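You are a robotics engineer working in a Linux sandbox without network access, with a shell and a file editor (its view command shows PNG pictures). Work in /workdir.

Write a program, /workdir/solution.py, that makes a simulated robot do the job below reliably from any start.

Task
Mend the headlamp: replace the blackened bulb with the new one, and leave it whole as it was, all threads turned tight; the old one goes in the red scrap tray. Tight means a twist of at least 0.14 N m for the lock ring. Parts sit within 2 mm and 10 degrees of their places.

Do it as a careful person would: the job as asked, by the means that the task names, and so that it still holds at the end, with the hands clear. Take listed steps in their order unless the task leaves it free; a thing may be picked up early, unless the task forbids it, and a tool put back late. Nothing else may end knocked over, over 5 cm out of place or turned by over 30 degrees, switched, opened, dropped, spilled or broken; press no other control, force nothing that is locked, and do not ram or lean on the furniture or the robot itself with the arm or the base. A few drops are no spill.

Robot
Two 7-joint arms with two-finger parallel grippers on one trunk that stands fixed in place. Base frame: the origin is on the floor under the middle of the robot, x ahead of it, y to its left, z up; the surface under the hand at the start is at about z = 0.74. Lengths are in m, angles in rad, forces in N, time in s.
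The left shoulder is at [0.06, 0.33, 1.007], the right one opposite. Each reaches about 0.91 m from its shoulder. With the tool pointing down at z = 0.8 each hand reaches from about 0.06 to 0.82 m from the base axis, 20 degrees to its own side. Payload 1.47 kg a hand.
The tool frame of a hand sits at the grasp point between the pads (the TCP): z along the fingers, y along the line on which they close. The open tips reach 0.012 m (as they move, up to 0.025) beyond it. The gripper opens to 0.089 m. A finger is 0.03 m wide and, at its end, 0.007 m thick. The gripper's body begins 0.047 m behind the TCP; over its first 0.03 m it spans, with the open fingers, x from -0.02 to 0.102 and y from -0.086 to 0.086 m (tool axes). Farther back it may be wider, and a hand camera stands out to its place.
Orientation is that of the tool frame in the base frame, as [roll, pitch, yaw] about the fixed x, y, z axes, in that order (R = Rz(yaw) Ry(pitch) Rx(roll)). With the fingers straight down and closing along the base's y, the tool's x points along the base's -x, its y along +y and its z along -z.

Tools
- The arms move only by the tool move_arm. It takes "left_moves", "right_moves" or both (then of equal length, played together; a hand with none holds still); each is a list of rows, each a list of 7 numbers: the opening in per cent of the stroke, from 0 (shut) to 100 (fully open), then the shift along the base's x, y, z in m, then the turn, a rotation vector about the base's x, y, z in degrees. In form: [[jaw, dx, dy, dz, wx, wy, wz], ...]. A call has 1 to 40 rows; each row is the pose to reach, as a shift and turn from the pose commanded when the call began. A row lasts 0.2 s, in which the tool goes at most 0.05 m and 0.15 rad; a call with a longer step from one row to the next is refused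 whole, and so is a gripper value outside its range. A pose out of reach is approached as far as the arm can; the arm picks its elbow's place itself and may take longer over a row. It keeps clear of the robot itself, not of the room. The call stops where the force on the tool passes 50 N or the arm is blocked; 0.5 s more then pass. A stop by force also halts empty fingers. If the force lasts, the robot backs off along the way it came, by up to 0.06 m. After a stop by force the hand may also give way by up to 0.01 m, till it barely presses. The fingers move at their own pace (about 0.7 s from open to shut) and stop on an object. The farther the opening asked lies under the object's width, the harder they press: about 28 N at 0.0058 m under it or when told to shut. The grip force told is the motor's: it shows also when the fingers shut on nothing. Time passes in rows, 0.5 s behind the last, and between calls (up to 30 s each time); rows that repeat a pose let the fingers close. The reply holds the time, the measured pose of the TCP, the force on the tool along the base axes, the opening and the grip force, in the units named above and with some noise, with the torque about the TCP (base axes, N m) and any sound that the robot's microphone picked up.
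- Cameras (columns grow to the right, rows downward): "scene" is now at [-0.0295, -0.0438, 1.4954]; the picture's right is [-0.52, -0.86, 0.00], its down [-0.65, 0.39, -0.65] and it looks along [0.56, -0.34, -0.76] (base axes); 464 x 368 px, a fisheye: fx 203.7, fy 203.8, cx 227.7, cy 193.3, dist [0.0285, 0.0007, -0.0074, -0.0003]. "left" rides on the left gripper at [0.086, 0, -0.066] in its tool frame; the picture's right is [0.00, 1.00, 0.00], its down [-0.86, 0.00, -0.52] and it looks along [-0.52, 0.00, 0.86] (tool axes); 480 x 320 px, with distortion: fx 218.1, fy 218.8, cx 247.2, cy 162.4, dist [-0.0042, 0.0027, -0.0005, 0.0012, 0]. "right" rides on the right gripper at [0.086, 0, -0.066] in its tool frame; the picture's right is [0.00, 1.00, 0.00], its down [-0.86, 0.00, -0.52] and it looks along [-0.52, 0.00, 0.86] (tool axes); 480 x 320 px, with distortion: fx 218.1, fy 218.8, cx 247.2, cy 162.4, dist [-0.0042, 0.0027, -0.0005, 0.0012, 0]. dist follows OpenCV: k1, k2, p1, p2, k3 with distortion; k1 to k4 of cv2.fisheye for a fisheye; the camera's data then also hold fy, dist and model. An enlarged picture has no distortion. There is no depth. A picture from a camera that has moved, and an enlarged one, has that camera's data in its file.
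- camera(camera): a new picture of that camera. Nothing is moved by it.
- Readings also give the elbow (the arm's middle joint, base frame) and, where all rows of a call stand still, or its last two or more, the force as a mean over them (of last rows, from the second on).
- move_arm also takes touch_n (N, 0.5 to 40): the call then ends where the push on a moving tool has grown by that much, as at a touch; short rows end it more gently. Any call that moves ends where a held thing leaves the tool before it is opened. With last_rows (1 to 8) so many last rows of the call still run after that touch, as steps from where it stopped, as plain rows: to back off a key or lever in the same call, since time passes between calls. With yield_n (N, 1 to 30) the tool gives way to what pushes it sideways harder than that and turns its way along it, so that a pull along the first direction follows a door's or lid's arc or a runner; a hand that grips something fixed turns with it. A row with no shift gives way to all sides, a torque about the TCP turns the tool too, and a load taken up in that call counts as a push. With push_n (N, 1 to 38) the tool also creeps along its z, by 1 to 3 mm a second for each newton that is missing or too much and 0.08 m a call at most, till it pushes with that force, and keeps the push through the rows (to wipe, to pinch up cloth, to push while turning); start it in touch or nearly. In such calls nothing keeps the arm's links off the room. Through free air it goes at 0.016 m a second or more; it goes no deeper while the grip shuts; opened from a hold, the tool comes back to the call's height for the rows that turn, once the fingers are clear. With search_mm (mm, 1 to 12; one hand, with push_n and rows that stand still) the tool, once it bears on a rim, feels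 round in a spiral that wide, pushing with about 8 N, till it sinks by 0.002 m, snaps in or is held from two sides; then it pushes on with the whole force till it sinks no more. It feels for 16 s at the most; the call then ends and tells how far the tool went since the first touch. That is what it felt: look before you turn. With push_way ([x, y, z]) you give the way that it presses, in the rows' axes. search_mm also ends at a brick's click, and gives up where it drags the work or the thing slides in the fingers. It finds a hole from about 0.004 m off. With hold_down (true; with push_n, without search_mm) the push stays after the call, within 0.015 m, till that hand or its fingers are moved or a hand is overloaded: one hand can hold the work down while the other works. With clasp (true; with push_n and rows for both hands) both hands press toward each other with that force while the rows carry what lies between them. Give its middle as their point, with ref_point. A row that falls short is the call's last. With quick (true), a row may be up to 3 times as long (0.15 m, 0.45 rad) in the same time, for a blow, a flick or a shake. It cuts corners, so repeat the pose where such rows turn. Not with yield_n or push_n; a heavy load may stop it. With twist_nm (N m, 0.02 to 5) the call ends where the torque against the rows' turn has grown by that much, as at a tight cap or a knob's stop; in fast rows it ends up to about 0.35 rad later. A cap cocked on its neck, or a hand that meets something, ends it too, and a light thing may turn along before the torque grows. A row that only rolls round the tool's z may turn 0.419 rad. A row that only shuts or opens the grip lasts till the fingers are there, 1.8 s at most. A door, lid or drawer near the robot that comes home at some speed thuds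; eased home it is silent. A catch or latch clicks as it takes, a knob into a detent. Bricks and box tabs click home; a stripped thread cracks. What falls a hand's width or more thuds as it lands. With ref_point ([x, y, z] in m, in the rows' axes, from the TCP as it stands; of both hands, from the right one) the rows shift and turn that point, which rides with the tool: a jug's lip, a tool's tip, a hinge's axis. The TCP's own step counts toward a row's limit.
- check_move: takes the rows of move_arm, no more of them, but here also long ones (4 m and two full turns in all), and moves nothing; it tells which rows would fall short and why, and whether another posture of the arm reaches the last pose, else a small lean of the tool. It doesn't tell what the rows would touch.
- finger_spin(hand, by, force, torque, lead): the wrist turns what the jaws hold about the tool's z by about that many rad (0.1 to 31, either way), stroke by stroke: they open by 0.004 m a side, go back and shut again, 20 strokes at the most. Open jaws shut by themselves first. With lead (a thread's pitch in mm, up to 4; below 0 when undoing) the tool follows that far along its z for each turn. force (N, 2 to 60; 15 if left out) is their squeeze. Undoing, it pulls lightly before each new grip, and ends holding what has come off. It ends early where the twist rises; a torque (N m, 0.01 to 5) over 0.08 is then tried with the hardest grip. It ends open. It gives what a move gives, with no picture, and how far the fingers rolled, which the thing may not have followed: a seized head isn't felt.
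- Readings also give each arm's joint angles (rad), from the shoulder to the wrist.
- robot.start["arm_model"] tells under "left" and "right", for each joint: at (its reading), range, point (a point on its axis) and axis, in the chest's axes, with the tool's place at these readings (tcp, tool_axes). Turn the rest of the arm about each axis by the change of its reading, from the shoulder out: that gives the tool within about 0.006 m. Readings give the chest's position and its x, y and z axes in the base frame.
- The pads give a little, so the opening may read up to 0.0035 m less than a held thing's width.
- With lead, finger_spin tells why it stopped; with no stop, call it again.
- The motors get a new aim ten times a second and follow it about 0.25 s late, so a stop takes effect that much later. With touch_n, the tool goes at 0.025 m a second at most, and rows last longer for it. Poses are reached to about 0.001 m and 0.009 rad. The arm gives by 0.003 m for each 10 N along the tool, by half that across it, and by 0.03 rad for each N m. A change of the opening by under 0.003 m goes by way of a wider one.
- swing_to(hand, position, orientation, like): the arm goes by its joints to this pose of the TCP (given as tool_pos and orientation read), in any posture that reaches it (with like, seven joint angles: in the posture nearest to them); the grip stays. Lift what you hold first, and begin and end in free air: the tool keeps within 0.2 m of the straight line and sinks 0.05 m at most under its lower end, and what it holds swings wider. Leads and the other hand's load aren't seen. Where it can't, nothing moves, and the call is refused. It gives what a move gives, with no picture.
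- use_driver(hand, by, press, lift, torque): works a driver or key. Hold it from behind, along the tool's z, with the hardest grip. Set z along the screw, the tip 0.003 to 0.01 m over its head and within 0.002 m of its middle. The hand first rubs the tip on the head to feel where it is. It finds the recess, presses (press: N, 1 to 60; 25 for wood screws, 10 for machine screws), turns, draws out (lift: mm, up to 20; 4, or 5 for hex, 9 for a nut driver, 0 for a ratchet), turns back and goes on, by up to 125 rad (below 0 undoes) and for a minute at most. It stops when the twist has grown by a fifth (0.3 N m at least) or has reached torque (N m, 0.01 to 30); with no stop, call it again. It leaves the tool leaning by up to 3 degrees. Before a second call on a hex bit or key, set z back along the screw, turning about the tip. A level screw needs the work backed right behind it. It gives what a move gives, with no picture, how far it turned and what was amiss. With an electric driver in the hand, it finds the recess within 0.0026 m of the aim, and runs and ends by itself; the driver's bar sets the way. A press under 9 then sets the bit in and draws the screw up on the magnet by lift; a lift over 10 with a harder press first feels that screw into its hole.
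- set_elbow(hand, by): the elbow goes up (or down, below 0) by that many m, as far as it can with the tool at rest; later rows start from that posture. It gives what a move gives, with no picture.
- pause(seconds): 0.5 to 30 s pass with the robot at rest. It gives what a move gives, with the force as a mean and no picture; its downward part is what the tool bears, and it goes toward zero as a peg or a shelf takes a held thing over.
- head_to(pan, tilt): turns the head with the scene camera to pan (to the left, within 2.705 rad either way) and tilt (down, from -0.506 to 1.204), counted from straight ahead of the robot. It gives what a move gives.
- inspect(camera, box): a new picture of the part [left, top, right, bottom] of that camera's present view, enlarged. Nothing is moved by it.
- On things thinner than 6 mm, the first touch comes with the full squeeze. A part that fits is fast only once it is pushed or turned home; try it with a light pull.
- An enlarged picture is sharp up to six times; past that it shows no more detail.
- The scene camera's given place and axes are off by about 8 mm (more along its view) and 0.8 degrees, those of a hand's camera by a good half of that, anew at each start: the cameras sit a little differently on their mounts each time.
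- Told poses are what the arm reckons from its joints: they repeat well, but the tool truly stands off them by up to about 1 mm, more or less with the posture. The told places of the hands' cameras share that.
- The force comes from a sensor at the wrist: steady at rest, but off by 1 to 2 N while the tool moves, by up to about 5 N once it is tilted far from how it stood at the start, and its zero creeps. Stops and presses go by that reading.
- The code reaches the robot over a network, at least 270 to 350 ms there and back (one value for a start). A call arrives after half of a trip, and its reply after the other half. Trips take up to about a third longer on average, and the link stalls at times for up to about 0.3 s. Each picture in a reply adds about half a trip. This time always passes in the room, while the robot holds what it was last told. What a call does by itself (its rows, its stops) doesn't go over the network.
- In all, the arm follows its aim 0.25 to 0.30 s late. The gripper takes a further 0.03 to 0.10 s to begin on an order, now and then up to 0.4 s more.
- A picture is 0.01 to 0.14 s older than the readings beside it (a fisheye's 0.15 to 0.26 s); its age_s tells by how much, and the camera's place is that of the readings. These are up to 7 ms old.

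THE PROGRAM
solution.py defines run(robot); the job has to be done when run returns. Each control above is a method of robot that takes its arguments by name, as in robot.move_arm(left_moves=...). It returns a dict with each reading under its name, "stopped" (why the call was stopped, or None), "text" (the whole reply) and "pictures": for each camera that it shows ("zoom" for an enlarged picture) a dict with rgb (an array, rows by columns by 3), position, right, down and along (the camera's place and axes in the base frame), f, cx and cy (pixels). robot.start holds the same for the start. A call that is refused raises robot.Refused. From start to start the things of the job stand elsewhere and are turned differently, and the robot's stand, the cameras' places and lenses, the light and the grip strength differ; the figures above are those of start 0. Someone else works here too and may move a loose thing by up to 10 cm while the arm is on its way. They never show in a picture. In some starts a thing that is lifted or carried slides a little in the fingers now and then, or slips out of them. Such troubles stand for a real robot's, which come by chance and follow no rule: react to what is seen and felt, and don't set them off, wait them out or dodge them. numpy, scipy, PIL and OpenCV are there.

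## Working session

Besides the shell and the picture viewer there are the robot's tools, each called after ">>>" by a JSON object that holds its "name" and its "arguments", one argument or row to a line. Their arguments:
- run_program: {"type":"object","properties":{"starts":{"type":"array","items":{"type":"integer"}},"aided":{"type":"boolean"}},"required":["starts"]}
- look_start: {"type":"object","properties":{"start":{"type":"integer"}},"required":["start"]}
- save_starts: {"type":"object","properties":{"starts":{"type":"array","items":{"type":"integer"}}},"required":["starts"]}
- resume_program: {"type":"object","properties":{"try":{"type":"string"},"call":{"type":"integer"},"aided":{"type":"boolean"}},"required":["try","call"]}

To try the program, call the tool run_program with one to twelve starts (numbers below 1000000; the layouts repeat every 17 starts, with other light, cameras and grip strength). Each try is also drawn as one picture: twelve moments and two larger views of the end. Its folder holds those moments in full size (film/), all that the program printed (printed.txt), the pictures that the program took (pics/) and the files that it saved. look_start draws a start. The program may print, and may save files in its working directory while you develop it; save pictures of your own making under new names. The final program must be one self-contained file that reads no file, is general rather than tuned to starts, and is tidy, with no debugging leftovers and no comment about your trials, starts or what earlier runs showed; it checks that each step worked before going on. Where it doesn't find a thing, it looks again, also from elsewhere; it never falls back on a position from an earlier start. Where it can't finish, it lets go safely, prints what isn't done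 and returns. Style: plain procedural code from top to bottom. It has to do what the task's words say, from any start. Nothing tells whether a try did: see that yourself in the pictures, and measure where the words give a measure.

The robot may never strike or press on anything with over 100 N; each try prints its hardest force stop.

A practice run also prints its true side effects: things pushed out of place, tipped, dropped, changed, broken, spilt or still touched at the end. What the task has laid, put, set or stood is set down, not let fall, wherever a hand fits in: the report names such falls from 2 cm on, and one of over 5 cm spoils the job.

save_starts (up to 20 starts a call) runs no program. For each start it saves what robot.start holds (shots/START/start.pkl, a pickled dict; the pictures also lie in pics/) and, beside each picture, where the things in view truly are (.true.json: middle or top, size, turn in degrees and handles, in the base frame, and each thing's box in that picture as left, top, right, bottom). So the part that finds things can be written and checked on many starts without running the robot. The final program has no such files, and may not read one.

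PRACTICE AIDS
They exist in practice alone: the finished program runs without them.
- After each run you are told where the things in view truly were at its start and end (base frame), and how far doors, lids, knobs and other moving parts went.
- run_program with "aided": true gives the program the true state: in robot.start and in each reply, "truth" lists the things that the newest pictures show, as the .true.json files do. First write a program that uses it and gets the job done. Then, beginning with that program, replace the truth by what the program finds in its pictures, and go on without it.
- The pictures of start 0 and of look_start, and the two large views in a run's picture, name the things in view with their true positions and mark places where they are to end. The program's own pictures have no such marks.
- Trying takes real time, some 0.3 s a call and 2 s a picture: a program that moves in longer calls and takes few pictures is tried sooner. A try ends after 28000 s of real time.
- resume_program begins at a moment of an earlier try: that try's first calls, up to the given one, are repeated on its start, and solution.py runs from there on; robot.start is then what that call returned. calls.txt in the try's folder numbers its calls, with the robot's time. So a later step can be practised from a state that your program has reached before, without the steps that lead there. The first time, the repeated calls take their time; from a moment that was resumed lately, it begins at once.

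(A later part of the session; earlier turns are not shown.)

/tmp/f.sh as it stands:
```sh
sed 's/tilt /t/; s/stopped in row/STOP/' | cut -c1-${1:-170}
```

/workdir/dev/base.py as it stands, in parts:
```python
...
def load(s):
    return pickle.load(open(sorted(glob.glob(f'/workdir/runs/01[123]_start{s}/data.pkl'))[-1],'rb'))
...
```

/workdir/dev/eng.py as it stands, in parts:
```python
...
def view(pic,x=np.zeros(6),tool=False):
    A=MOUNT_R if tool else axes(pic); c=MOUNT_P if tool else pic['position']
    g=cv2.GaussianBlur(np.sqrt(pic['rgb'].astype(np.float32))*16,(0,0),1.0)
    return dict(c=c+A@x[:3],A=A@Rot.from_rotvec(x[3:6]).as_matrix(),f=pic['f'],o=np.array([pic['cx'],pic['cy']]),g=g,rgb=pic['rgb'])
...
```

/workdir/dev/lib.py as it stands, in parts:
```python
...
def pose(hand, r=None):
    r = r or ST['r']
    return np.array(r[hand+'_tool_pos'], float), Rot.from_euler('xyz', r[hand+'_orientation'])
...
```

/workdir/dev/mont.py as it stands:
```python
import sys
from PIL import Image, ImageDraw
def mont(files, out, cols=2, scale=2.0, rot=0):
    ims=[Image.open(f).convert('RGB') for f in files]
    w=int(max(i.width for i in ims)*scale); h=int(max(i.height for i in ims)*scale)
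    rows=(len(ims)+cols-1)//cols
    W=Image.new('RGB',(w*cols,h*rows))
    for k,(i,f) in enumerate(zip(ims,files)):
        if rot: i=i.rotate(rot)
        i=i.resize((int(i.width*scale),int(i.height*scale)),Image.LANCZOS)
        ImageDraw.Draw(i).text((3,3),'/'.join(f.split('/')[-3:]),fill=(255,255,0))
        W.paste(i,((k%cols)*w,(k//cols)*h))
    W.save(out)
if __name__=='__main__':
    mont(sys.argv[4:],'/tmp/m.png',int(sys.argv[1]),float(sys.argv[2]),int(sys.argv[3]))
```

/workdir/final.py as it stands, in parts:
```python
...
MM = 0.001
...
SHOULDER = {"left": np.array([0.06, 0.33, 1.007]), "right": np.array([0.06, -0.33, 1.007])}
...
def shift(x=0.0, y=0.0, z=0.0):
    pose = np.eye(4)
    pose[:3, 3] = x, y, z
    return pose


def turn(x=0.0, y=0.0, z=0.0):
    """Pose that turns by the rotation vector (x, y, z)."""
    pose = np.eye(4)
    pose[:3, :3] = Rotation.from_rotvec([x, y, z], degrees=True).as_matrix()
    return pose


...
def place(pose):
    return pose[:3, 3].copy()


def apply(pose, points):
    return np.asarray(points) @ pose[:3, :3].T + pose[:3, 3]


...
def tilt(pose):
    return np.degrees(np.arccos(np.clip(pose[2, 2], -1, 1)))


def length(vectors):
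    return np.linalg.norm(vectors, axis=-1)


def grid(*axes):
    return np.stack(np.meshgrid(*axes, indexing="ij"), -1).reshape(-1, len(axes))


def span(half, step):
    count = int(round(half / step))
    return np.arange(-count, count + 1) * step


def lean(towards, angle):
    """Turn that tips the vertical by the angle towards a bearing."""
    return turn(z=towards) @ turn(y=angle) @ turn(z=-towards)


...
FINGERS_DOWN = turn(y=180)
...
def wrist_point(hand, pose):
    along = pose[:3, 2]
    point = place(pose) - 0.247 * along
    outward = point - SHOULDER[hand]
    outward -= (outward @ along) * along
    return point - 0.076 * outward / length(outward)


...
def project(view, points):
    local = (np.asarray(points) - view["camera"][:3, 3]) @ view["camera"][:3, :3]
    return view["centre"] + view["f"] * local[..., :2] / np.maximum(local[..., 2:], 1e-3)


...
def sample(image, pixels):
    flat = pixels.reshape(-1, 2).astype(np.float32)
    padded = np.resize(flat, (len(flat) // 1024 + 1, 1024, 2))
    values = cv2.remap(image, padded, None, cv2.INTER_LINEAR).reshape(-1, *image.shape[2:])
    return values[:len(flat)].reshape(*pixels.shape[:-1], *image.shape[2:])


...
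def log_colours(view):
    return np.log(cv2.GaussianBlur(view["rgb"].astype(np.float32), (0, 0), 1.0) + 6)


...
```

```bash
cd /workdir && cat dev/base.py dev/t_plan.py; cat > /tmp/bend.py <<'E'
import sys,re,glob
sys.path.insert(0,'/workdir')
exec(open('/workdir/final.py').read())
rows=[]
for f in glob.glob('/workdir/runs/03[1-8]_*/log.txt'):
    for l in open(f):
        m=re.search(r' ([lr]) \d+ .*?\[\s*([-\d.]+)\s+([-\d.]+)\s+([-\d.]+)\s*\] tilt ([\d.]+)@([-\d]+) yaw ([-\d.]+) q3 ([-\d]+) q5 ([-\d]+) q6 ([-\d]+) q7 ([-\d]+)',l)
        if m:
            g=m.groups(); h='left' if g[0]=='l' else 'right'; v=list(map(float,g[1:]))
            T=shift(*np.array(v[:3])/1000)@lean(v[4],v[3])@turn(z=v[5])@FINGERS_DOWN
            w=wrist_point(h,T)-SHOULDER[h]; d=length(w); u=w/d
            up=np.array([0,0,1.])-u[2]*u; up/=length(up)
            beta=np.degrees(np.arccos(np.clip((d*d+0.351**2-0.298**2)/(2*d*0.351),-1,1)))
            a=T[:3,2]; alpha=np.degrees(np.arctan2(-a@up,a@u)); side=np.degrees(np.arcsin(a@np.cross(u,up)))
            rows.append((d,beta,alpha,side,v[3],*v[6:],f.split('/')[-2]))
R=np.array([r[:-1] for r in rows]); N=np.array([r[-1] for r in rows]); print(len(R))
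k=(abs(R[:,5])<15)&(abs(R[:,3])<10)&(abs(R[:,6])<20)
e=R[k,7]-(R[k,2]-R[k,1]); print('q6-(alpha-beta)',e.mean(),e.std(),np.percentile(e,[1,99]))
b=R[:,2]-R[:,1]+e.mean()
for lo in range(-60,50,10):
    k=(b>=lo)&(b<lo+10)
    if k.any(): print(lo,k.sum(),'q5 max',abs(R[k,6]).max(),'q6 min',R[k,7].min(),'st min %.2f'%R[k,0].min(),sorted(set(N[k]))[:8] if len(set(N[k]))<14 else len(set(N[k])))
print(np.percentile(R[:,0],[0,.1,1,5]))
E
python3 /tmp/bend.py
```

```text
import glob,pickle,sys,time,os
PARTS=[p for p in sorted(glob.glob('/workdir/src/*.py'))]
exec(compile(''.join(open(p).read() for p in PARTS),'all','exec'))
np.set_printoptions(precision=3,suppress=True,linewidth=200)
def load(s):
    return pickle.load(open(sorted(glob.glob(f'/workdir/runs/01[123]_start{s}/data.pkl'))[-1],'rb'))
def V(d,fix=np.eye(4)):
    return make_view({'rgb':d['rgb'],'f':d['f'],'cx':d['centre'][0],'cy':d['centre'][1]},d['camera']@fix)
def montage(ims,cols,scale=1,out='/tmp/m.png'):
    ims=[cv2.resize(i,None,fx=scale,fy=scale,interpolation=cv2.INTER_AREA if scale<1 else cv2.INTER_CUBIC) for i in ims]
    H=max(i.shape[0] for i in ims);W=max(i.shape[1] for i in ims);R=(len(ims)+cols-1)//cols
    M=np.zeros((R*H,cols*W,3),np.uint8)
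    for k,i in enumerate(ims):
        if i.ndim==2: i=np.dstack([i]*3)
        M[k//cols*H:k//cols*H+i.shape[0],k%cols*W:k%cols*W+i.shape[1]]=i
    cv2.imwrite(out,M[...,::-1])
def dots(v,P,im=None,scale=1,col=(0,255,0)):
    im=cv2.resize(v['rgb'],None,fx=scale,fy=scale,interpolation=cv2.INTER_CUBIC) if im is None else im
    for u in project(v,P): cv2.circle(im,tuple(np.round(((u+0.5)*scale-0.5)*16).astype(int).tolist()),12,col,-1,cv2.LINE_AA,4)
    return im
def calib(D):
    M=D['mount']['left']
    vs=[V(dict(d,camera=M)) for d in D['fingers']]
    off,sc=finger_offset(vs)
    return inverse(M)@inverse(off)@M, vs, off
import sys; sys.path.insert(0,'/workdir/dev')
from base import *
np.set_printoptions(precision=0)
rng=np.random.default_rng(int(sys.argv[1])); N=int(sys.argv[2])
runs=sorted(glob.glob('/workdir/runs/035_*')); bad=0
for it in range(N):
    R=runs[rng.integers(len(runs))]; L=open(R+'/log.txt').read().split('\n')
    name=['ring','boot','new bulb'][it%3]
    c=[int(l.split()[1][1:]) for l in L if '> plan '+name in l][-1]
    S=pickle.load(open(R+'/snap_%03d.pkl'%c,'rb')); things.clear(); things.update(S['things']); state.update(S['state'])
    ang={'ring':[180,180,90,0],'boot':[180,90,90,0],'new bulb':[79]}[name]; ang=ang[rng.integers(len(ang))]
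    while 1:
        pt=things['lamp'][:2,3]+[rng.uniform(-0.4,0.05),rng.uniform(-0.3,0.3)]
        g=resting(name,np.r_[pt,TABLE],ang,0); P=g[rng.integers(len(g))][1]
        if clearance(apply(shift(z=0.004)@P,SHAPES[name]['points']),but=[name])>0.0035: break
    things[name]=P; out=[]; ok=False; t=time.time()
    for k in range(6):
        try: hand,(held,w),goal=plan(name,on_lamp(name,{'ring':60,'boot':20}.get(name,40))+parking(name,150),home(name))
        except Setback as e: out.append('NO'); break
        out.append('%s l%.0f>%.0f w%.0f t%.0f@%.0f'%(hand[0],tilt(things[name]@held@FINGERS_DOWN),tilt(goal@held@FINGERS_DOWN),w*1000,tilt(goal),bearing(goal[:3,2])))
        if not off_lamp(goal): ok=True; break
        things[name]=goal
    bad+=not ok
    print('ok ' if ok else 'BAD',name[-4:],'y%.2f'%things['lamp'][1,3],pt*1000,'t%d@%.0f'%(ang,bearing(P[:3,2])),' | '.join(out),'%.0fs'%(time.time()-t),flush=True)
print(bad,'of',N)
12750
q6-(alpha-beta) -12.575272351822976 0.3715556281775835 [-13.24221123 -11.60088585]
-60 23 q5 max 162.0 q6 min -61.0 st min 0.18 [np.str_('036_start6'), np.str_('037_start11'), np.str_('037_start18'), np.str_('038_start15'), np.str_('038_start19'), np.str_('038_start22'), np.str_('038_start25'), np.str_('038_start29')]
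-50 22 q5 max 144.0 q6 min -53.0 st min 0.07 [np.str_('034_start50'), np.str_('036_start3'), np.str_('036_start6'), np.str_('036_start7'), np.str_('038_start15'), np.str_('038_start24'), np.str_('038_start29'), np.str_('038_start30')]
-40 29 q5 max 120.0 q6 min -54.0 st min 0.19 [np.str_('034_start50'), np.str_('035_start68'), np.str_('036_start3'), np.str_('036_start7'), np.str_('037_start15'), np.str_('038_start24'), np.str_('038_start29')]
-30 33 q5 max 170.0 q6 min -36.0 st min 0.20 [np.str_('035_start68'), np.str_('036_start4'), np.str_('036_start7'), np.str_('037_start15'), np.str_('037_start18'), np.str_('038_start22'), np.str_('038_start24')]
-20 7 q5 max 97.0 q6 min -11.0 st min 0.29 [np.str_('036_start4'), np.str_('037_start15')]
-10 123 q5 max 134.0 q6 min -9.0 st min 0.11 28
0 237 q5 max 89.0 q6 min 0.0 st min 0.27 31
10 90 q5 max 81.0 q6 min 11.0 st min 0.21 18
20 141 q5 max 58.0 q6 min 20.0 st min 0.24 21
30 676 q5 max 61.0 q6 min 30.0 st min 0.19 46
40 1415 q5 max 171.0 q6 min -83.0 st min 0.20 49
[0.07323613 0.1644449  0.25227807 0.37387767]
```

```bash
cd /workdir && cat >> /tmp/bend.py <<'E'
for n in sorted(set(N)):
    if n[:3] in('035','034','033'):
        k=np.where(N==n)[0]; i=k[b[k].argmin()]
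        print(n,'layout',int(n.split('start')[1])%17,'b %.0f side %.0f st %.2f lean %.0f q3 %.0f q5 %.0f q6 %.0f'%(b[i],R[i,3],R[i,0],R[i,4],R[i,5],R[i,6],R[i,7]),'max q5',abs(R[k,6]).max())
E
python3 /tmp/bend.py | grep layout; grep -h "  plan" runs/035_start68/log.txt runs/035_start52/log.txt runs/035_start77/log.txt runs/035_start55/log.txt| /tmp/f.sh
```

```text
034_start50 layout 16 b -44 side 35 st 0.27 lean 55 q3 5 q5 -58 q6 -53 max q5 171.0
035_start52 layout 1 b 31 side -0 st 0.39 lean 0 q3 -21 q5 15 q6 32 max q5 58.0
035_start53 layout 2 b 35 side -1 st 0.39 lean 1 q3 4 q5 0 q6 35 max q5 57.0
035_start54 layout 3 b -3 side 39 st 0.55 lean 56 q3 25 q5 66 q6 25 max q5 66.0
035_start55 layout 4 b -3 side 39 st 0.57 lean 55 q3 17 q5 72 q6 29 max q5 73.0
035_start56 layout 5 b 31 side 0 st 0.40 lean 0 q3 2 q5 -2 q6 31 max q5 59.0
035_start57 layout 6 b -2 side 39 st 0.55 lean 56 q3 27 q5 64 q6 25 max q5 72.0
035_start58 layout 7 b -2 side 42 st 0.54 lean 55 q3 17 q5 73 q6 32 max q5 74.0
035_start59 layout 8 b -2 side 39 st 0.55 lean 56 q3 25 q5 65 q6 25 max q5 67.0
035_start61 layout 10 b -1 side 42 st 0.55 lean 55 q3 16 q5 72 q6 33 max q5 72.0
035_start62 layout 11 b -1 side 43 st 0.55 lean 55 q3 20 q5 69 q6 32 max q5 69.0
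035_start68 layout 0 b -31 side -36 st 0.38 lean 54 q3 15 q5 110 q6 33 max q5 110.0
035_start77 layout 9 b -1 side 39 st 0.55 lean 55 q3 21 q5 67 q6 27 max q5 67.0
  72.0 c49   plan right tool [660.1 -50.1 892.7] t0.0@60 yaw -120.0 slant 0 w 30 goal [ 500. -170.  740.] tilt 0.0@0 yaw -20.0 1.3s
 149.1 c76   plan right tool [660.1 -50.1 864.9] t0.0@60 yaw -120.0 slant 0 w 55 goal [430.  -40.  755.2] tilt 0.0@0 yaw -0.0 0.6s
 287.6 c125   plan right tool [661.3 -46.8 881.8] t8.2@69 yaw -109.7 slant 8 w 18 goal [ 658.3 -325.4  768.1] tilt 64.0@-100 yaw -170.0 35.3s
 383.6 c158   plan right tool [562.2  -4.9 786.5] t14.4@178 yaw -27.2 slant 65 w 37 goal [499.6  70.6 760.7] tilt 79.0@-100 yaw -160.0 31.6s
 462.7 c191   plan right tool [492.9  42.5 769. ] t54.6@-102 yaw -98.3 slant 25 w 18 goal [660.  -50.  852.9] tilt 0.0@0 yaw -129.7 22.0s
 559.6 c222   plan right tool [660.  -50.  883.8] t0.1@67 yaw -110.3 slant 0 w 18 goal [660.  -50.  852.9] tilt 0.0@0 yaw -179.7 6.9s
 711.8 c270   plan right tool [430.5 -40.9 763.3] t0.3@6 yaw 10.1 slant 0 w 55 goal [660.  -50.  856.9] tilt 0.0@0 yaw 172.0 1.6s
 864.4 c326   plan right tool [ 500.2 -169.9  799.9] t0.1@53 yaw -130.2 slant 0 w 30 goal [660.  -50.  832.7] tilt 0.0@0 yaw 0.0 1.9s
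  76.9 c52   plan right tool [660.8 -50.6 892.8] t0.0@50 yaw -130.0 slant 0 w 30 goal [470.  10. 740.] tilt 0.0@0 yaw 10.0 0.9s
 148.5 c81   plan right tool [660.8 -50.6 864.9] t0.0@50 yaw -130.0 slant 0 w 55 goal [ 500.  -170.   755.2] tilt 0.0@0 yaw -10.0 0.5s
 283.7 c129   plan right tool [661.2 -47.  881.9] t8.3@80 yaw -99.3 slant 8 w 18 goal [ 658.  -325.8  768.1] tilt 64.0@-100 yaw -180.0 28.0s
 375.0 c160   plan left tool [676.3  75.9 814.9] t8.0@-69 yaw -68.6 slant 8 w 18 goal [660.6 -50.4 853. ] tilt 0.0@0 yaw -179.3 20.8s
 473.5 c192   plan right tool [ 499.6 -170.   763.6] t0.3@-157 yaw 60.0 slant 0 w 55 goal [660.6 -50.4 857. ] tilt 0.0@0 yaw 172.0 8.5s
 622.0 c248   plan right tool [470.1  10.1 799.8] t0.2@94 yaw -110.1 slant 0 w 30 goal [660.6 -50.4 832.8] tilt 0.0@0 yaw 0.0 1.8s
  78.0 c54   plan left tool [660.   50.1 893. ] t0.0@-60 yaw 120.0 slant 0 w 30 goal [500. 170. 740.] tilt 0.0@0 yaw 20.0 1.0s
 151.4 c82   plan left tool [660.   50.1 865.1] t0.0@-60 yaw 120.0 slant 0 w 55 goal [500.  -70.  755.2] tilt 0.0@0 yaw -20.0 0.4s
 310.5 c136   plan left tool [660.6  46.6 881.9] t8.2@-78 yaw 100.9 slant 8 w 18 goal [ 661.8 -215.1  768.1] tilt 64.0@100 yaw -180.0 26.9s
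 414.7 c173   plan left tool [804.2 285.4 774.8] t16.0@-167 yaw -177.8 slant 95 w 18 goal [424.2  42.2 754.8] tilt 79.0@-60 yaw -120.0 2.5s
 480.8 c205   plan right tool [438.1  16.4 769.1] t54.6@-62 yaw -58.0 slant 25 w 18 goal [659.9  50.  853. ] tilt 0.0@0 yaw -99.0 4.1s
 575.5 c235   plan left tool [660.6  50.4 883.8] t0.2@29 yaw 130.1 slant 0 w 18 goal [659.9  50.  853. ] tilt 0.0@0 yaw -179.0 10.3s
 676.6 c272   plan left tool [501.3 -68.5 763.4] t0.4@-85 yaw -80.2 slant 0 w 55 goal [659.9  50.  857.1] tilt 0.0@0 yaw 172.0 3.1s
 823.3 c324   plan left tool [500.3 170.  800. ] t0.1@-53 yaw 140.1 slant 0 w 30 goal [659.9  50.  832.9] tilt 0.0@0 yaw 0.0 1.6s
  64.3 c44   plan left tool [659.4  99.8 893.3] t0.0@-50 yaw 130.0 slant 0 w 30 goal [460.  80. 740.] tilt 0.0@0 yaw -10.0 2.1s
 126.7 c69   plan left tool [659.4  99.8 865.4] t0.0@-50 yaw 130.0 slant 0 w 55 goal [520.  -50.  755.2] tilt 0.0@0 yaw -10.0 0.6s
 289.3 c125   plan left tool [661.8  96.8 882.4] t8.3@-49 yaw 130.5 slant 8 w 18 goal [ 662.1 -164.3  768.1] tilt 64.0@100 yaw 150.0 30.3s
 396.6 c161   plan left tool [607.8 304.1 813.2] t0.3@-2 yaw 128.4 slant 0 w 18 goal [659.5  99.5 853.5] tilt 0.0@0 yaw -179.5 28.3s
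 489.3 c195   plan left tool [520.2 -51.2 764. ] t0.2@176 yaw -10.3 slant 0 w 55 goal [659.5  99.5 857.6] tilt 0.0@0 yaw 172.0 8.4s
 630.3 c247   plan left tool [460.6  79.6 800.1] t0.2@-64 yaw 120.1 slant 0 w 30 goal [659.5  99.5 833.4] tilt 0.0@0 yaw 0.0 2.0s
```

```bash
cd /workdir && cat >> /tmp/bend.py <<'E'
k=(abs(R[:,6])>90)&(R[:,7]<0)
for n in sorted(set(N[k])):
    j=k&(N==n); print('FLIP',n,j.sum(),R[j][:4,[4,5,6,7]].tolist())
E
python3 /tmp/bend.py | grep FLIP; grep -n "swing\|like" runs/03[4-8]*/log.txt | cut -c1-30; grep -n "" runs/038_start30/log.txt | grep -B8 -A3 "fell short" | head -40 | /tmp/f.sh 190; ls runs/038_start28/*bulb.jpg; cat runs/038_start28/printed.txt
```

```text
FLIP 034_start50 5 [[0.1, -29.0, -161.0, -63.0], [0.1, -13.0, -171.0, -62.0], [0.1, -44.0, -170.0, -76.0], [0.1, -44.0, -170.0, -76.0]]
FLIP 038_start22 33 [[54.3, 8.0, -134.0, -9.0], [26.6, 117.0, -144.0, -83.0], [26.7, 117.0, -144.0, -83.0], [26.7, 117.0, -144.0, -83.0]]
FLIP 038_start30 2 [[78.8, -65.0, 144.0, -10.0], [78.9, -61.0, 134.0, -10.0]]
runs/034_start50/log.txt:38: 5
227: 512.0 c195 !! recover something is in the way of the new bulb
228: 512.0 c195 > recover left
229: 513.7 c196     l 3  [408.7 156.6 837.7] t78.8@-180 yaw -149.4 q3 -45 q5 139 q6 6 q7 28 roll 237 st 178 w 17.9 F [ 0.1 -0.4 -0.8] Mz 0.050   
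230: 515.0 c197     l 0 {'hand': 'left', 'by': 0.2} [408.7 156.5 837.7] t78.8@-180 yaw -149.4 q3 -49 q5 148 q6 4 q7 15 roll 237 st 178 w 17.9 F [ 0.4  0.  -0.7] Mz -0.030   
231: 517.1 c198     l 17  [412.3  89.9 838.2] t78.8@-180 yaw -149.5 q3 -52 q5 110 q6 6 q7 51 roll 245 st 226 w 17.9 F [ 0.2 -0.2 -0.7] Mz 0.000   SHORT
232: 518.2 c199     l 0 {'hand': 'left', 'by': 0.2} [412.3  90.6 838.3] t78.8@-180 yaw -149.4 q3 -52 q5 110 q6 6 q7 51 roll 245 st 226 w 17.9 F [ 0.1  0.  -1. ] Mz -0.020   
233: 519.9 c200     l 15  [418.6  12.5 833.8] t78.8@-180 yaw -149.4 q3 -61 q5 88 q6 20 q7 72 roll 252 st 293 w 17.9 F [-0.1 -0.3 -0.5] Mz 0.010   SHORT
234: 521.1 c201     l 0 {'hand': 'left', 'by': 0.2} [418.6  13.1 833.8] t78.8@-180 yaw -149.4 q3 -61 q5 88 q6 20 q7 72 roll 252 st 292 w 17.9 F [ 0.1 -0.3 -0.7] Mz 0.030   
235: 521.1 c201 !! recover the left arm fell short of its goal
236: 521.1 c201 > recover left
237: 522.3 c202     l 0 {'hand': 'left', 'by': 0.2} [418.6  13.1 833.8] t78.8@-180 yaw -149.4 q3 -61 q5 88 q6 20 q7 72 roll 252 st 292 w 17.9 F [ 0.2 -0.2 -0.6] Mz 0.020   
238: 523.4 c203     l 12  [418.6  13.1 833.8] t78.8@-180 yaw -149.4 q3 -61 q5 88 q6 20 q7 72 roll 252 st 292 w 17.9 F [ 0.2 -0.1 -0.5] Mz -0.010   SHORT
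239: 524.5 c204     l 0 {'hand': 'left', 'by': 0.2} [418.6  13.1 833.8] t78.8@-180 yaw -149.4 q3 -61 q5 88 q6 20 q7 72 roll 252 st 292 w 17.9 F [ 0.2 -0.2 -0.6] Mz 0.010   
240: 525.6 c205     l 12  [418.6  13.1 833.8] t78.8@-180 yaw -149.4 q3 -61 q5 88 q6 20 q7 72 roll 252 st 292 w 17.9 F [ 0.3 -0.2 -0.8] Mz 0.010   SHORT
241: 526.7 c206     l 0 {'hand': 'left', 'by': 0.2} [418.6  13.1 833.8] t78.8@-180 yaw -149.4 q3 -61 q5 88 q6 20 q7 72 roll 252 st 292 w 17.9 F [ 0.3 -0.3 -0.8] Mz 0.030   
242: 526.7 c206 !! recover the left arm fell short of its goal
243: 526.7 c206 > recover left
244: 528.0 c207     l 0 {'hand': 'left', 'by': 0.2} [418.6  13.1 833.8] t78.8@-180 yaw -149.4 q3 -61 q5 88 q6 20 q7 72 roll 252 st 292 w 17.9 F [ 0.2 -0.1 -0.6] Mz -0.010   
245: 529.1 c208     l 12  [418.6  13.1 833.8] t78.8@-180 yaw -149.4 q3 -61 q5 88 q6 20 q7 72 roll 252 st 292 w 17.9 F [ 0.3 -0.3 -0.8] Mz 0.020   SHORT
246: 530.2 c209     l 0 {'hand': 'left', 'by': 0.2} [418.6  13.1 833.8] t78.8@-180 yaw -149.4 q3 -61 q5 88 q6 20 q7 72 roll 252 st 292 w 17.9 F [ 0.2 -0.2 -0.8] Mz 0.010   
247: 531.2 c210     l 12  [418.6  13.1 833.8] t78.8@-180 yaw -149.4 q3 -61 q5 88 q6 20 q7 72 roll 252 st 292 w 17.9 F [ 0.2 -0.2 -0.9] Mz 0.020   SHORT
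248: 532.4 c211     l 0 {'hand': 'left', 'by': 0.2} [418.6  13.1 833.8] t78.8@-180 yaw -149.4 q3 -61 q5 88 q6 20 q7 72 roll 252 st 292 w 17.9 F [ 0.1 -0.2 -0.5] Mz 0.010   
249: 532.4 c211 !! recover the left arm fell short of its goal
250: 532.4 c211 > recover left
251: 533.7 c212     l 0 {'hand': 'left', 'by': 0.2} [418.6  13.1 833.8] t78.8@-180 yaw -149.4 q3 -61 q5 88 q6 20 q7 72 roll 252 st 292 w 17.9 F [ 0.4 -0.3 -0.7] Mz 0.020   
252: 534.8 c213     l 12  [418.6  13.1 833.8] t78.8@-180 yaw -149.4 q3 -61 q5 88 q6 20 q7 72 roll 252 st 292 w 17.9 F [ 0.3 -0.2 -0.6] Mz 0.010   SHORT
253: 535.9 c214     l 0 {'hand': 'left', 'by': 0.2} [418.6  13.1 833.8] t78.8@-180 yaw -149.4 q3 -61 q5 88 q6 20 q7 72 roll 252 st 292 w 17.9 F [ 0.1 -0.2 -0.6] Mz 0.000   
254: 537.0 c215     l 12  [418.6  13.1 833.8] t78.8@-180 yaw -149.4 q3 -61 q5 88 q6 20 q7 72 roll 252 st 292 w 17.9 F [ 0.3 -0.3 -0.5] Mz 0.030   SHORT
255: 538.1 c216     l 0 {'hand': 'left', 'by': 0.2} [418.6  13.1 833.8] t78.8@-180 yaw -149.4 q3 -61 q5 88 q6 20 q7 72 roll 252 st 292 w 17.9 F [ 0.3 -0.3 -0.8] Mz 0.030   
256: 538.1 c216 !! recover the left arm fell short of its goal
257: 538.1 c216 > recover left
258: 539.4 c217     l 0 {'hand': 'left', 'by': 0.2} [418.6  13.1 833.8] t78.8@-180 yaw -149.4 q3 -61 q5 88 q6 20 q7 72 roll 252 st 292 w 17.9 F [ 0.3 -0.4 -0.8] Mz 0.030   
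259: 540.5 c218     l 12  [418.6  13.1 833.8] t78.8@-180 yaw -149.4 q3 -61 q5 88 q6 20 q7 72 roll 252 st 292 w 17.9 F [ 0.3 -0.1 -0.6] Mz 0.000   SHORT
260: 541.6 c219     l 0 {'hand': 'left', 'by': 0.2} [418.6  13.1 833.8] t78.8@-180 yaw -149.4 q3 -61 q5 88 q6 20 q7 72 roll 252 st 292 w 17.9 F [ 0.2 -0.2 -0.8] Mz 0.010   
261: 542.7 c220     l 12  [418.6  13.1 833.8] t78.8@-180 yaw -149.4 q3 -61 q5 88 q6 20 q7 72 roll 252 st 292 w 17.9 F [ 0.3 -0.3 -0.6] Mz 0.030   SHORT
262: 543.9 c221     l 0 {'hand': 'left', 'by': 0.2} [418.6  13.1 833.8] t78.8@-180 yaw -149.4 q3 -61 q5 88 q6 20 q7 72 roll 252 st 292 w 17.9 F [ 0.5 -0.4 -0.8] Mz 0.030   
263: 543.9 c221 !! recover the left arm fell short of its goal
264: 543.9 c221 > recover left
265: 545.1 c222     l 0 {'hand': 'left', 'by': 0.2} [418.6  13.1 833.8] t78.8@-180 yaw -149.4 q3 -61 q5 88 q6 20 q7 72 roll 252 st 292 w 17.9 F [ 0.3 -0.3 -0.7] Mz 0.020   
266: 546.2 c223     l 12  [418.6  13.1 833.8] t78.8@-180 yaw -149.4 q3 -61 q5 88 q6 20 q7 72 roll 252 st 292 w 17.9 F [ 0.5 -0.3 -0.7] Mz 0.030   SHORT
runs/038_start28/fit_044_bulb.jpg
runs/038_start28/fit_113_bulb.jpg
runs/038_start28/fit_123_bulb.jpg
runs/038_start28/fit_142_bulb.jpg
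runs/038_start28/fit_154_bulb.jpg
runs/038_start28/fit_161_bulb.jpg
runs/038_start28/fit_171_bulb.jpg
runs/038_start28/fit_187_bulb.jpg
runs/038_start28/fit_194_bulb.jpg
runs/038_start28/fit_205_bulb.jpg
runs/038_start28/fit_210_bulb.jpg
runs/038_start28/fit_232_bulb.jpg
runs/038_start28/fit_235_bulb.jpg
runs/038_start28/fit_245_bulb.jpg
runs/038_start28/fit_251_bulb.jpg
runs/038_start28/fit_261_bulb.jpg
runs/038_start28/fit_264_bulb.jpg
runs/038_start28/fit_272_bulb.jpg
runs/038_start28/fit_278_bulb.jpg
runs/038_start28/fit_294_bulb.jpg
test drop ('old bulb', 1)
Setback: the old bulb has slipped out of the fingers
Setback: the new bulb is no longer where it was
test drop ('new bulb', 1)
Setback: the new bulb has slipped out of the fingers
The lamp is mended; the lock ring was turned to 0.23 N m.
```

```bash
cd /workdir && grep -n "" runs/038_start30/log.txt | sed -n 196,228p | /tmp/f.sh 190; cd runs/038_start28; python3 ../../dev/mont.py 1 0.8 0 fit_044_bulb.jpg fit_142_bulb.jpg fit_171_bulb.jpg fit_187_bulb.jpg; grep -n "LOCATE bulb\|> find\|DROP" log.txt | /tmp/f.sh 120
```

```text
196: 447.4 c171     l 2  [ 400.   499.9 1029.8] t0.1@33 yaw 71.5 q3 -16 q5 -6 q6 74 q7 -130 roll 45 st 407 w 33.5 F [ 0.1 -0.2  0. ] Mz -0.030   
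197: 455.2 c172     l 34  [632.8 103.8 853.5] t0.3@21 yaw -69.4 q3 2 q5 -1 q6 58 q7 133 roll 312 st 549 w 33.5 F [-0.2 -0.3  0.1] Mz -0.030   
198: 455.2 c173 LOCATE bulb 1 1 [632.9 104.2 786.6] t0.1@98 yaw 80.8 sup 0.62 moved [ 0.4  0.5 -0. ] [-0.  -0.4  0.1] 1.3s
199: 457.6 c174     l 3  [632.8 104.7 853.6] t0.3@40 yaw -69.4 q3 2 q5 -1 q6 58 q7 133 roll 312 st 548 w 33.5 F [ 0.1 -0.6  0.3] Mz -0.030   
200: 460.5 c175     l 7 {'touch_n': 8} [632.8 104.6 813.7] t0.2@139 yaw -69.4 q3 2 q5 -1 q6 52 q7 133 roll 312 st 541 w 33.5 F [ 0.2 -0.2  0. ] Mz -0.030   
201: 462.0 c176     l 3  [632.8 104.5 813.8] t0.2@139 yaw -69.0 q3 2 q5 -1 q6 52 q7 133 roll 312 st 541 w 33.5 F [ 0.  -0.2  0.3] Mz -0.040   
202: 463.6 c177     l 2  [633.  103.3 814. ] t0.2@139 yaw -69.0 q3 2 q5 -1 q6 52 q7 133 roll 313 st 542 w 17.9 F [-0.1 -0.4  0.5] Mz -0.030   
203: 463.6 c177 > lift left 20
204: 466.3 c178     l 9 {'touch_n': 20} [633.  104.2 825.7] t0.2@139 yaw -69.0 q3 2 q5 -1 q6 54 q7 133 roll 312 st 543 w 17.9 F [-0.2 -0.1 -0.2] Mz -0.040   
205: 468.3 c179     l 6  [633.1 103.1 871.9] t0.2@50 yaw -69.0 q3 2 q5 -1 q6 60 q7 133 roll 313 st 552 w 17.9 F [ 0.  -0.2  0. ] Mz -0.030   
206: 471.1 c180     l 6  [573.5 126.7 951.9] t0.3@45 yaw -69.0 q3 1 q5 -0 q6 65 q7 133 roll 313 st 514 w 17.9 F [ 0.1 -0.1  0. ] Mz -0.030   
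207: 480.0 c181     l 40  [639.6  12.2 951.7] t0.2@-121 yaw 30.8 q3 39 q5 -28 q6 82 q7 -108 roll 60 st 616 w 17.9 F [ 0.  -0.3 -0.2] Mz -0.030   
208: 481.7 c182     l 0 {'hand': 'left', 'by': 0.2} [642.6  12.9 962.9] t1.1@169 yaw 31.0 q3 3 q5 -2 q6 79 q7 -119 roll 60 st 617 w 17.9 F [0.6 1.5 4.2] Mz -0.030   
209: 483.3 c183     l 4  [657.8   0.  926.4] t1.4@-25 yaw 30.6 q3 3 q5 -3 q6 83 q7 -120 roll 60 st 636 w 17.9 F [ 0.1 -0.4 -0.4] Mz -0.030   
210: 483.3 c183 > recover left
211: 485.9 c184     l 4  [631.7  14.3 936.9] t1.4@-25 yaw 30.6 q3 4 q5 -3 q6 78 q7 -119 roll 60 st 610 w 17.9 F [ 0.   0.  -0.3] Mz -0.030   
212: 495.9 c185     l 40  [336.7 192.2 936.8] t78.8@180 yaw -150.3 q3 -65 q5 144 q6 -10 q7 -1 roll 236 st 73 w 17.9 F [ 0.4 -0.3 -0.9] Mz 0.030   
213: 497.3 c186     l 0 {'hand': 'left', 'by': 0.2} [336.7 192.3 936.8] t78.9@180 yaw -150.0 q3 -61 q5 134 q6 -10 q7 13 roll 236 st 73 w 17.9 F [ 0.  -0.1 -0.6] Mz 0.000   
214: 499.8 c187     l 8  [423.2 150.2 817.5] t78.8@180 yaw -150.0 q3 -45 q5 144 q6 6 q7 24 roll 236 st 200 w 17.9 F [ 0.3 -0.4 -1. ] Mz 0.040   
215: 500.9 c188     l 0 {'hand': 'left', 'by': 0.2} [423.2 150.1 817.6] t78.8@180 yaw -150.0 q3 -45 q5 144 q6 6 q7 24 roll 236 st 200 w 17.9 F [ 0.4  0.  -0.8] Mz -0.010   
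216: 500.9 c188 > measure_in_hand left
217: 500.9 c189 LOCATE bulb 4 1 [450.7 150.3 812.6] t79.0@179 yaw -0.6 sup 0.61 moved [ 0.5 -0.1 -0.6] [ 0.  -0.2 -0.5] 5.9s
218: 500.9 c189   in hand [ -0.5   0.  -28. ] t0.4@-95 yaw 149.6
219: 500.9 c189 > lower left
220: 504.3 c190     l 3  [423.2 149.2 813.9] t79.3@-180 yaw -149.3 q3 -45 q5 143 q6 4 q7 25 roll 237 st 204 w 17.9 F [ 0.2 -0.4 -0.8] Mz 0.040   
221: 505.3 c191     l 9 {'touch_n': 5} [423.2 149.1 813.9] t79.3@-180 yaw -149.3 q3 -45 q5 143 q6 4 q7 25 roll 237 st 204 w 17.9 F [ 0.2 -0.4 -0.6] Mz 0.030   SHORT
222: 506.4 c192     l 4  [423.2 149.1 813.9] t79.3@-180 yaw -149.3 q3 -45 q5 143 q6 4 q7 25 roll 237 st 204 w 17.9 F [ 0.4 -0.5 -0.7] Mz 0.050   SHORT
223: 509.1 c193     l 40 {'touch_n': 3} [422.9 149.5 808.8] t79.3@-180 yaw -149.3 q3 -43 q5 140 q6 5 q7 29 roll 237 st 207 w 17.9 F [ 0.3 -0.3 -0.9] Mz 0.020   SHORT
224: 510.5 c194     l 27 {'touch_n': 3} [422.8 149.4 808.8] t79.3@-180 yaw -149.3 q3 -43 q5 140 q6 5 q7 29 roll 237 st 207 w 17.9 F [ 0.3 -0.2 -0.8] Mz 0.010   SHORT
225: 510.5 c194   over 49.1
226: 512.0 c195     l 3  [422.2 149.9 818.2] t78.8@-180 yaw -149.4 q3 -45 q5 140 q6 6 q7 28 roll 237 st 201 w 17.9 F [ 0.2 -0.3 -0.8] Mz 0.030   
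227: 512.0 c195 !! recover something is in the way of the new bulb
228: 512.0 c195 > recover left
7:  12.2 c8 > find boot
17:  37.8 c26 > find new bulb
26:  66.7 c44 LOCATE bulb 60 3 [550.  164.3 787.3] t0.2@152 yaw 116.9 sup 0.66  7.7s
56: 116.6 c63 > find boot
107: 220.8 c100 > find ring
116: 234.7 c107 > find old bulb
122: 250.9 c113 LOCATE bulb 60 3 [660.5 149.3 854.3] t0.1@158 yaw 179.7 sup 0.65  9.0s
137: 299.1 c123 LOCATE bulb 1 1 [660.6 149.8 854.3] t0.1@-38 yaw -180.0 sup 0.65 moved [ 0.1  0.6 -0. ] [0.1 0.1 0.3] 1.
145: 312.4 c129 DROP ('old bulb', 1) [0.6 0.2 1. ]
152: 323.0 c134 > find old bulb
160: 340.3 c142 LOCATE bulb 60 3 [619.1 159.7 925.4] t4.6@-24 yaw 95.4 sup 0.06  38.9s
162: 340.3 c142 LOCATE bulb 60 3 [613.6 139.5 966.1] t131.1@70 yaw 146.4 sup 0.14  30.1s
171: 388.3 c154 LOCATE bulb 60 3 [527.8 196.9 761.2] t70.9@126 yaw 125.6 sup 0.56  48.3s
182: 441.2 c161 LOCATE bulb 1 1 [527.7 197.5 761.2] t70.9@126 yaw 125.1 sup 0.64 moved [-0.2  0.6  0. ] [ 0.3 -0.4 -0.2]
194: 461.3 c171 LOCATE bulb 4 1 [ 662.4 -112.5  822.5] t77.7@100 yaw 99.9 sup 0.72 moved [0.4 0.1 0.1] [0.3 0.1 0.2] 6.0
205: 477.4 c177 > find old bulb
212: 499.0 c187 LOCATE bulb 60 3 [ 660.7 -103.4  776.7] t3.6@68 yaw -85.3 sup 0.06  28.2s
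214: 499.0 c187 LOCATE bulb 60 3 [ 662.4 -115.2  764.1] t70.5@99 yaw 98.8 sup 0.56  40.0s
226: 562.6 c194 LOCATE bulb 1 1 [545.5 169.5 787.3] t0.2@151 yaw 117.0 sup -0.07 moved [-4.5  5.3  0. ] [-0.  -0.   0.1]
230: 565.5 c195 > find new bulb
237: 579.8 c205 LOCATE bulb 60 3 [445.4 141.8 756. ] t78.9@-147 yaw 157.0 sup 0.54  15.5s
245: 610.9 c210 LOCATE bulb 1 1 [444.5 142.4 755.9] t78.7@-148 yaw 156.9 sup 0.55 moved [-0.9  0.6 -0.1] [-0.2  0.1 -0.2
254: 627.1 c217 DROP ('new bulb', 1) [0.5 0.2 0.9]
261: 638.5 c222 > find new bulb
268: 654.2 c232 LOCATE bulb 60 3 [454.9 142.1 756.4] t79.0@-156 yaw -99.8 sup 0.53  19.6s
274: 694.1 c235 LOCATE bulb 1 1 [453.9 142.7 756.4] t78.6@-156 yaw -99.9 sup 0.49 moved [-1.1  0.6 -0.1] [-0.2  0.4 -0.1
286: 718.0 c245 LOCATE bulb 4 1 [659.7 151.6 910.7] t1.2@151 yaw 161.0 sup 0.50 moved [-0.6  2.  -1.2] [-0.7 -0.9  1.2] 
296: 730.9 c251 LOCATE bulb 4 1 [660.8 150.1 857.4] t0.6@73 yaw 160.1 sup 0.50 moved [-0.1 -0.1  0. ] [-0.5  0.2  0.1] 3
301: 736.5 c253 > find new bulb
309: 753.2 c261 LOCATE bulb 60 3 [661.1 149.3 858.3] t0.0@-45 yaw 160.0 sup 0.60  22.2s
315: 790.0 c264 LOCATE bulb 1 1 [661.2 150.1 858.2] t0.1@-134 yaw 159.9 sup 0.69 moved [ 0.1  0.8 -0. ] [ 0.1 -0.1 -0. ]
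325: 805.5 c272 LOCATE bulb 4 1 [659.4 150.5 910.3] t1.3@138 yaw 179.2 sup 0.65 moved [-0.5  0.9 -1.7] [-0.8 -1.1 -0.2] 
335: 819.0 c278 LOCATE bulb 4 1 [660.3 150.  856.4] t0.6@139 yaw -179.8 sup 0.65 moved [-0.1  0.1 -0.3] [-0.3 -0.4 -0.2]
350: 851.8 c287 > find new bulb
357: 867.3 c294 LOCATE bulb 60 3 [660.3 149.5 854.3] t0.2@138 yaw -179.4 sup 0.60  168.8s
414: 993.3 c334 > find ring
471:1080.7 c374 > find boot
```

View /tmp/m.png

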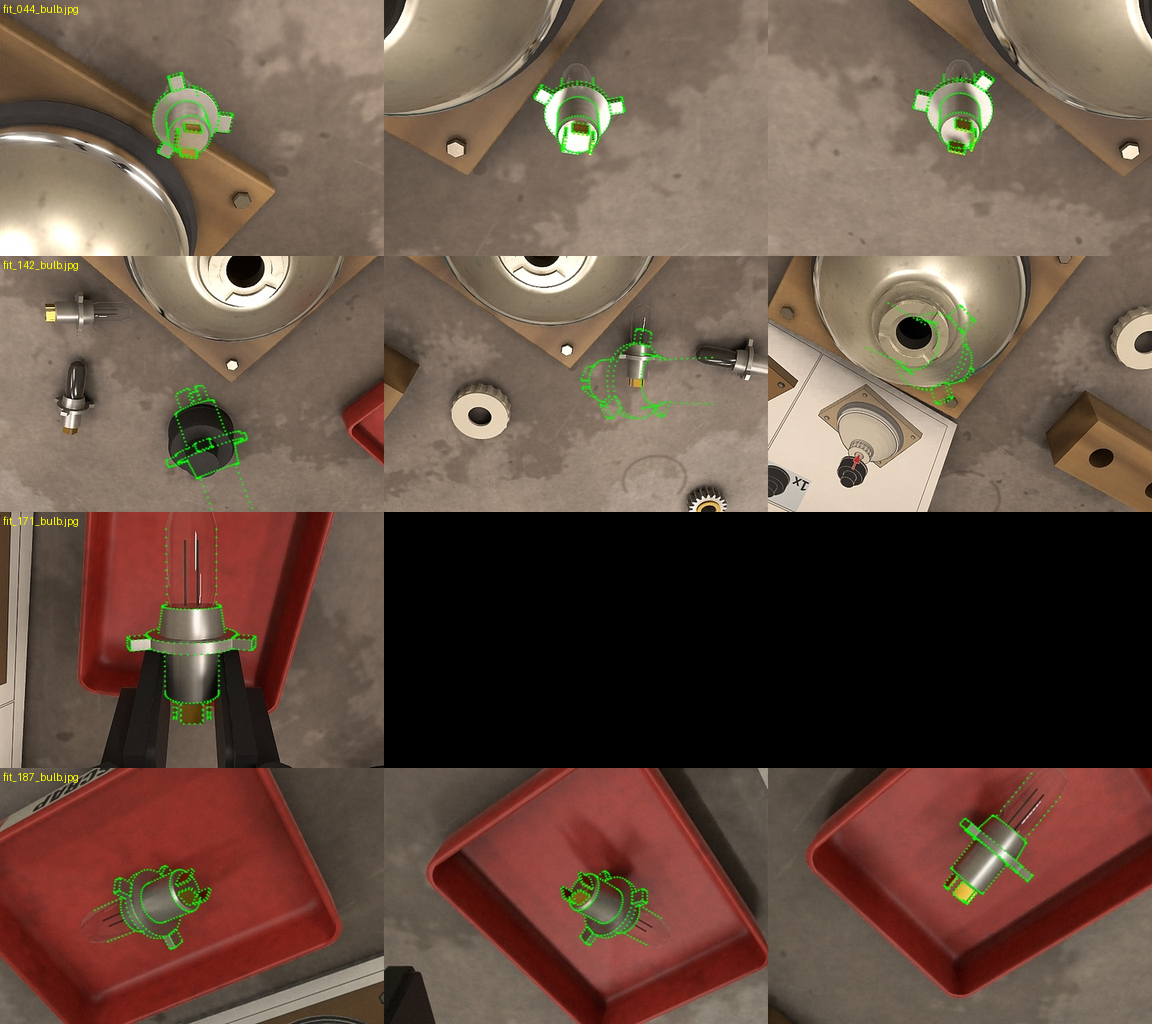

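```bash
cd /workdir && cat > /tmp/tone.py <<'E'
import sys; sys.path.insert(0,'/workdir/dev')
from base import *
import re
def darkness(view, pose):
    tone = log_colours(view).mean(2)
    across = np.cross(pose[:3, 2], place(pose) - place(view["camera"]))
    glass = apply(pose, grid([0], [0], -28 * MM + span(8 * MM, 2 * MM)))
    inside, beside = (np.median(sample(tone, project(view, glass + np.array([[[far]], [[-far]]]) * across / length(across)))) for far in (4 * MM, 13 * MM))
    return beside - inside
out=[]
for R in sorted(glob.glob('/workdir/runs/03[4-8]_*')):
    name=None
    for l in open(R+'/log.txt'):
        m=re.search(r'> find (\w+ bulb)',l)
        if m: name=m.group(1)
        m=re.search(r'c(\d+) LOCATE bulb 60 [23] ',l)
        if m:
            D=pickle.load(open(R+'/fit_%03d_bulb.pkl'%int(m.group(1)),'rb'))
            if D['sup']>0.35 and D['pose'][2,3]<0.83 and (R,m.group(1)) not in [o[:2] for o in out]:
                d=[darkness(v,D['pose']) for v in D['views']]
                out.append((R,m.group(1),name,tilt(D['pose']),np.median(d),max(d),np.round(d,2)))
for name in('old bulb','new bulb'):
    for lo,hi in((0,20),(20,55),(55,180)):
        o=[x for x in out if x[2]==name and lo<=x[3]<hi]
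        if o:
            o.sort(key=lambda x:x[4]); print(name,lo,len(o),'median',np.percentile([x[4] for x in o],[0,5,50,95,100]),'max',np.percentile([x[5] for x in o],[0,5,50,95,100]))
            for x in (o[:4] if name=='old bulb' else o[-4:]): print('    ',x[0][-11:],x[1],'%.0f'%x[3],x[6])
E
python3 /tmp/tone.py
```

```text
old bulb 55 66 median [0.016 0.252 0.506 0.643 0.665] max [0.036 0.314 0.656 0.92  1.092]
     038_start28 187 70 [-0.01  0.02  0.04]
     /037_start2 160 79 [ 0.05 -0.33  0.25]
     038_start28 154 71 [0.1  0.16 0.05]
     035_start53 160 71 [0.22 0.25 0.49]
new bulb 0 49 median [-0.504 -0.429 -0.166  0.019  0.428] max [-0.301 -0.2    0.038  0.468  0.701]
     /038_start5 55 0 [-0.12  0.09 -0.02]
     /038_start5 219 0 [-0.57  0.2   0.04]
     /036_start1 52 0 [-0.28  0.7   0.26]
     035_start52 52 0 [-0.18  0.63  0.43]
new bulb 20 10 median [-0.071 -0.056 -0.022  0.031  0.068] max [0.034 0.034 0.053 0.075 0.077]
     /037_start5 293 49 [ 0.03 -0.25 -0.02]
     /037_start5 248 49 [ 0.03 -0.31 -0.02]
     /037_start5 282 49 [-0.01 -0.26  0.05]
     035_start68 49 52 [ 0.07 -0.01  0.08]
new bulb 55 20 median [-0.035 -0.027  0.027  0.505  0.513] max [0.014 0.033 0.062 0.619 0.653]
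     037_start14 282 79 [0.05 0.13 0.13]
     037_start14 257 79 [0.17 0.16 0.1 ]
     038_start28 205 79 [0.5  0.65 0.28]
     038_start28 232 79 [0.32 0.62 0.51]
```

```bash
cd /workdir && cat > /tmp/tone.py <<'E'
import sys; sys.path.insert(0,'/workdir/dev')
from base import *
import re
def feats(view, pose):
    tone = log_colours(view).max(2)
    across = np.cross(pose[:3, 2], place(pose) - place(view["camera"])); across/=length(across)
    glass = apply(pose, grid([0], [0], -28 * MM + span(8 * MM, 2 * MM)))
    g=lambda fars: sample(tone, project(view, glass + np.array(fars)[:,None,None]*MM * across))
    ins=g([-6,-4,4,6])
    return [np.median(g([-13,13]))-np.median(ins), np.median(tone)-np.median(ins), np.median(g([-13,13]))-np.percentile(ins,25), np.median(tone)-np.percentile(ins,25)]
out=[];ims=[]
for R in sorted(glob.glob('/workdir/runs/03[1-8]_*')):
    name=None
    for l in open(R+'/log.txt'):
        m=re.search(r'> find (\w+ bulb)',l)
        if m: name=m.group(1)
        m=re.search(r'c(\d+) LOCATE bulb 60 [23] ',l)
        if m and '038_start28' not in R:
            D=pickle.load(open(R+'/fit_%03d_bulb.pkl'%int(m.group(1)),'rb'))
            if D['sup']>0.35 and D['pose'][2,3]<0.83 and tilt(D['pose'])>40 and (R,m.group(1)) not in [o[:2] for o in out]:
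                d=np.array([feats(v,D['pose']) for v in D['views']])
                out.append((R,m.group(1),name,np.r_[np.median(d,0),d.max(0),d.mean(0)]))
for name in('old bulb','new bulb'):
    X=np.array([o[3] for o in out if o[2]==name]); print(name,len(X)); X=np.sort(X,0); print(X[:3] if name=='old bulb' else X[::-1][:3]); print(np.median(X,0))
E
python3 /tmp/tone.py; python3 dev/mont.py 1 0.8 0 runs/037_start2/fit_160_bulb.jpg runs/037_start14/fit_257_bulb.jpg
```

```text
old bulb 74
[[0.212 0.622 0.382 0.695 0.266 0.681 0.483 0.743 0.146 0.645 0.352 0.697]
 [0.291 0.638 0.401 0.731 0.403 0.683 0.502 0.759 0.243 0.653 0.365 0.734]
 [0.32  0.664 0.459 0.732 0.419 0.697 0.586 0.779 0.298 0.66  0.447 0.737]]
[0.874 0.775 0.984 0.903 0.938 0.838 1.028 0.978 0.876 0.737 0.984 0.899]
new bulb 32
[[0.158 0.466 0.788 1.137 0.174 0.655 4.703 4.91  0.152 0.337 1.871 1.967]
 [0.136 0.326 0.215 0.554 0.161 0.446 4.703 4.707 0.116 0.288 1.623 1.766]
 [0.116 0.298 0.214 0.395 0.133 0.42  4.623 4.548 0.075 0.262 1.431 1.578]]
[0.049 0.182 0.109 0.246 0.079 0.235 0.161 0.396 0.04  0.144 0.125 0.214]
```

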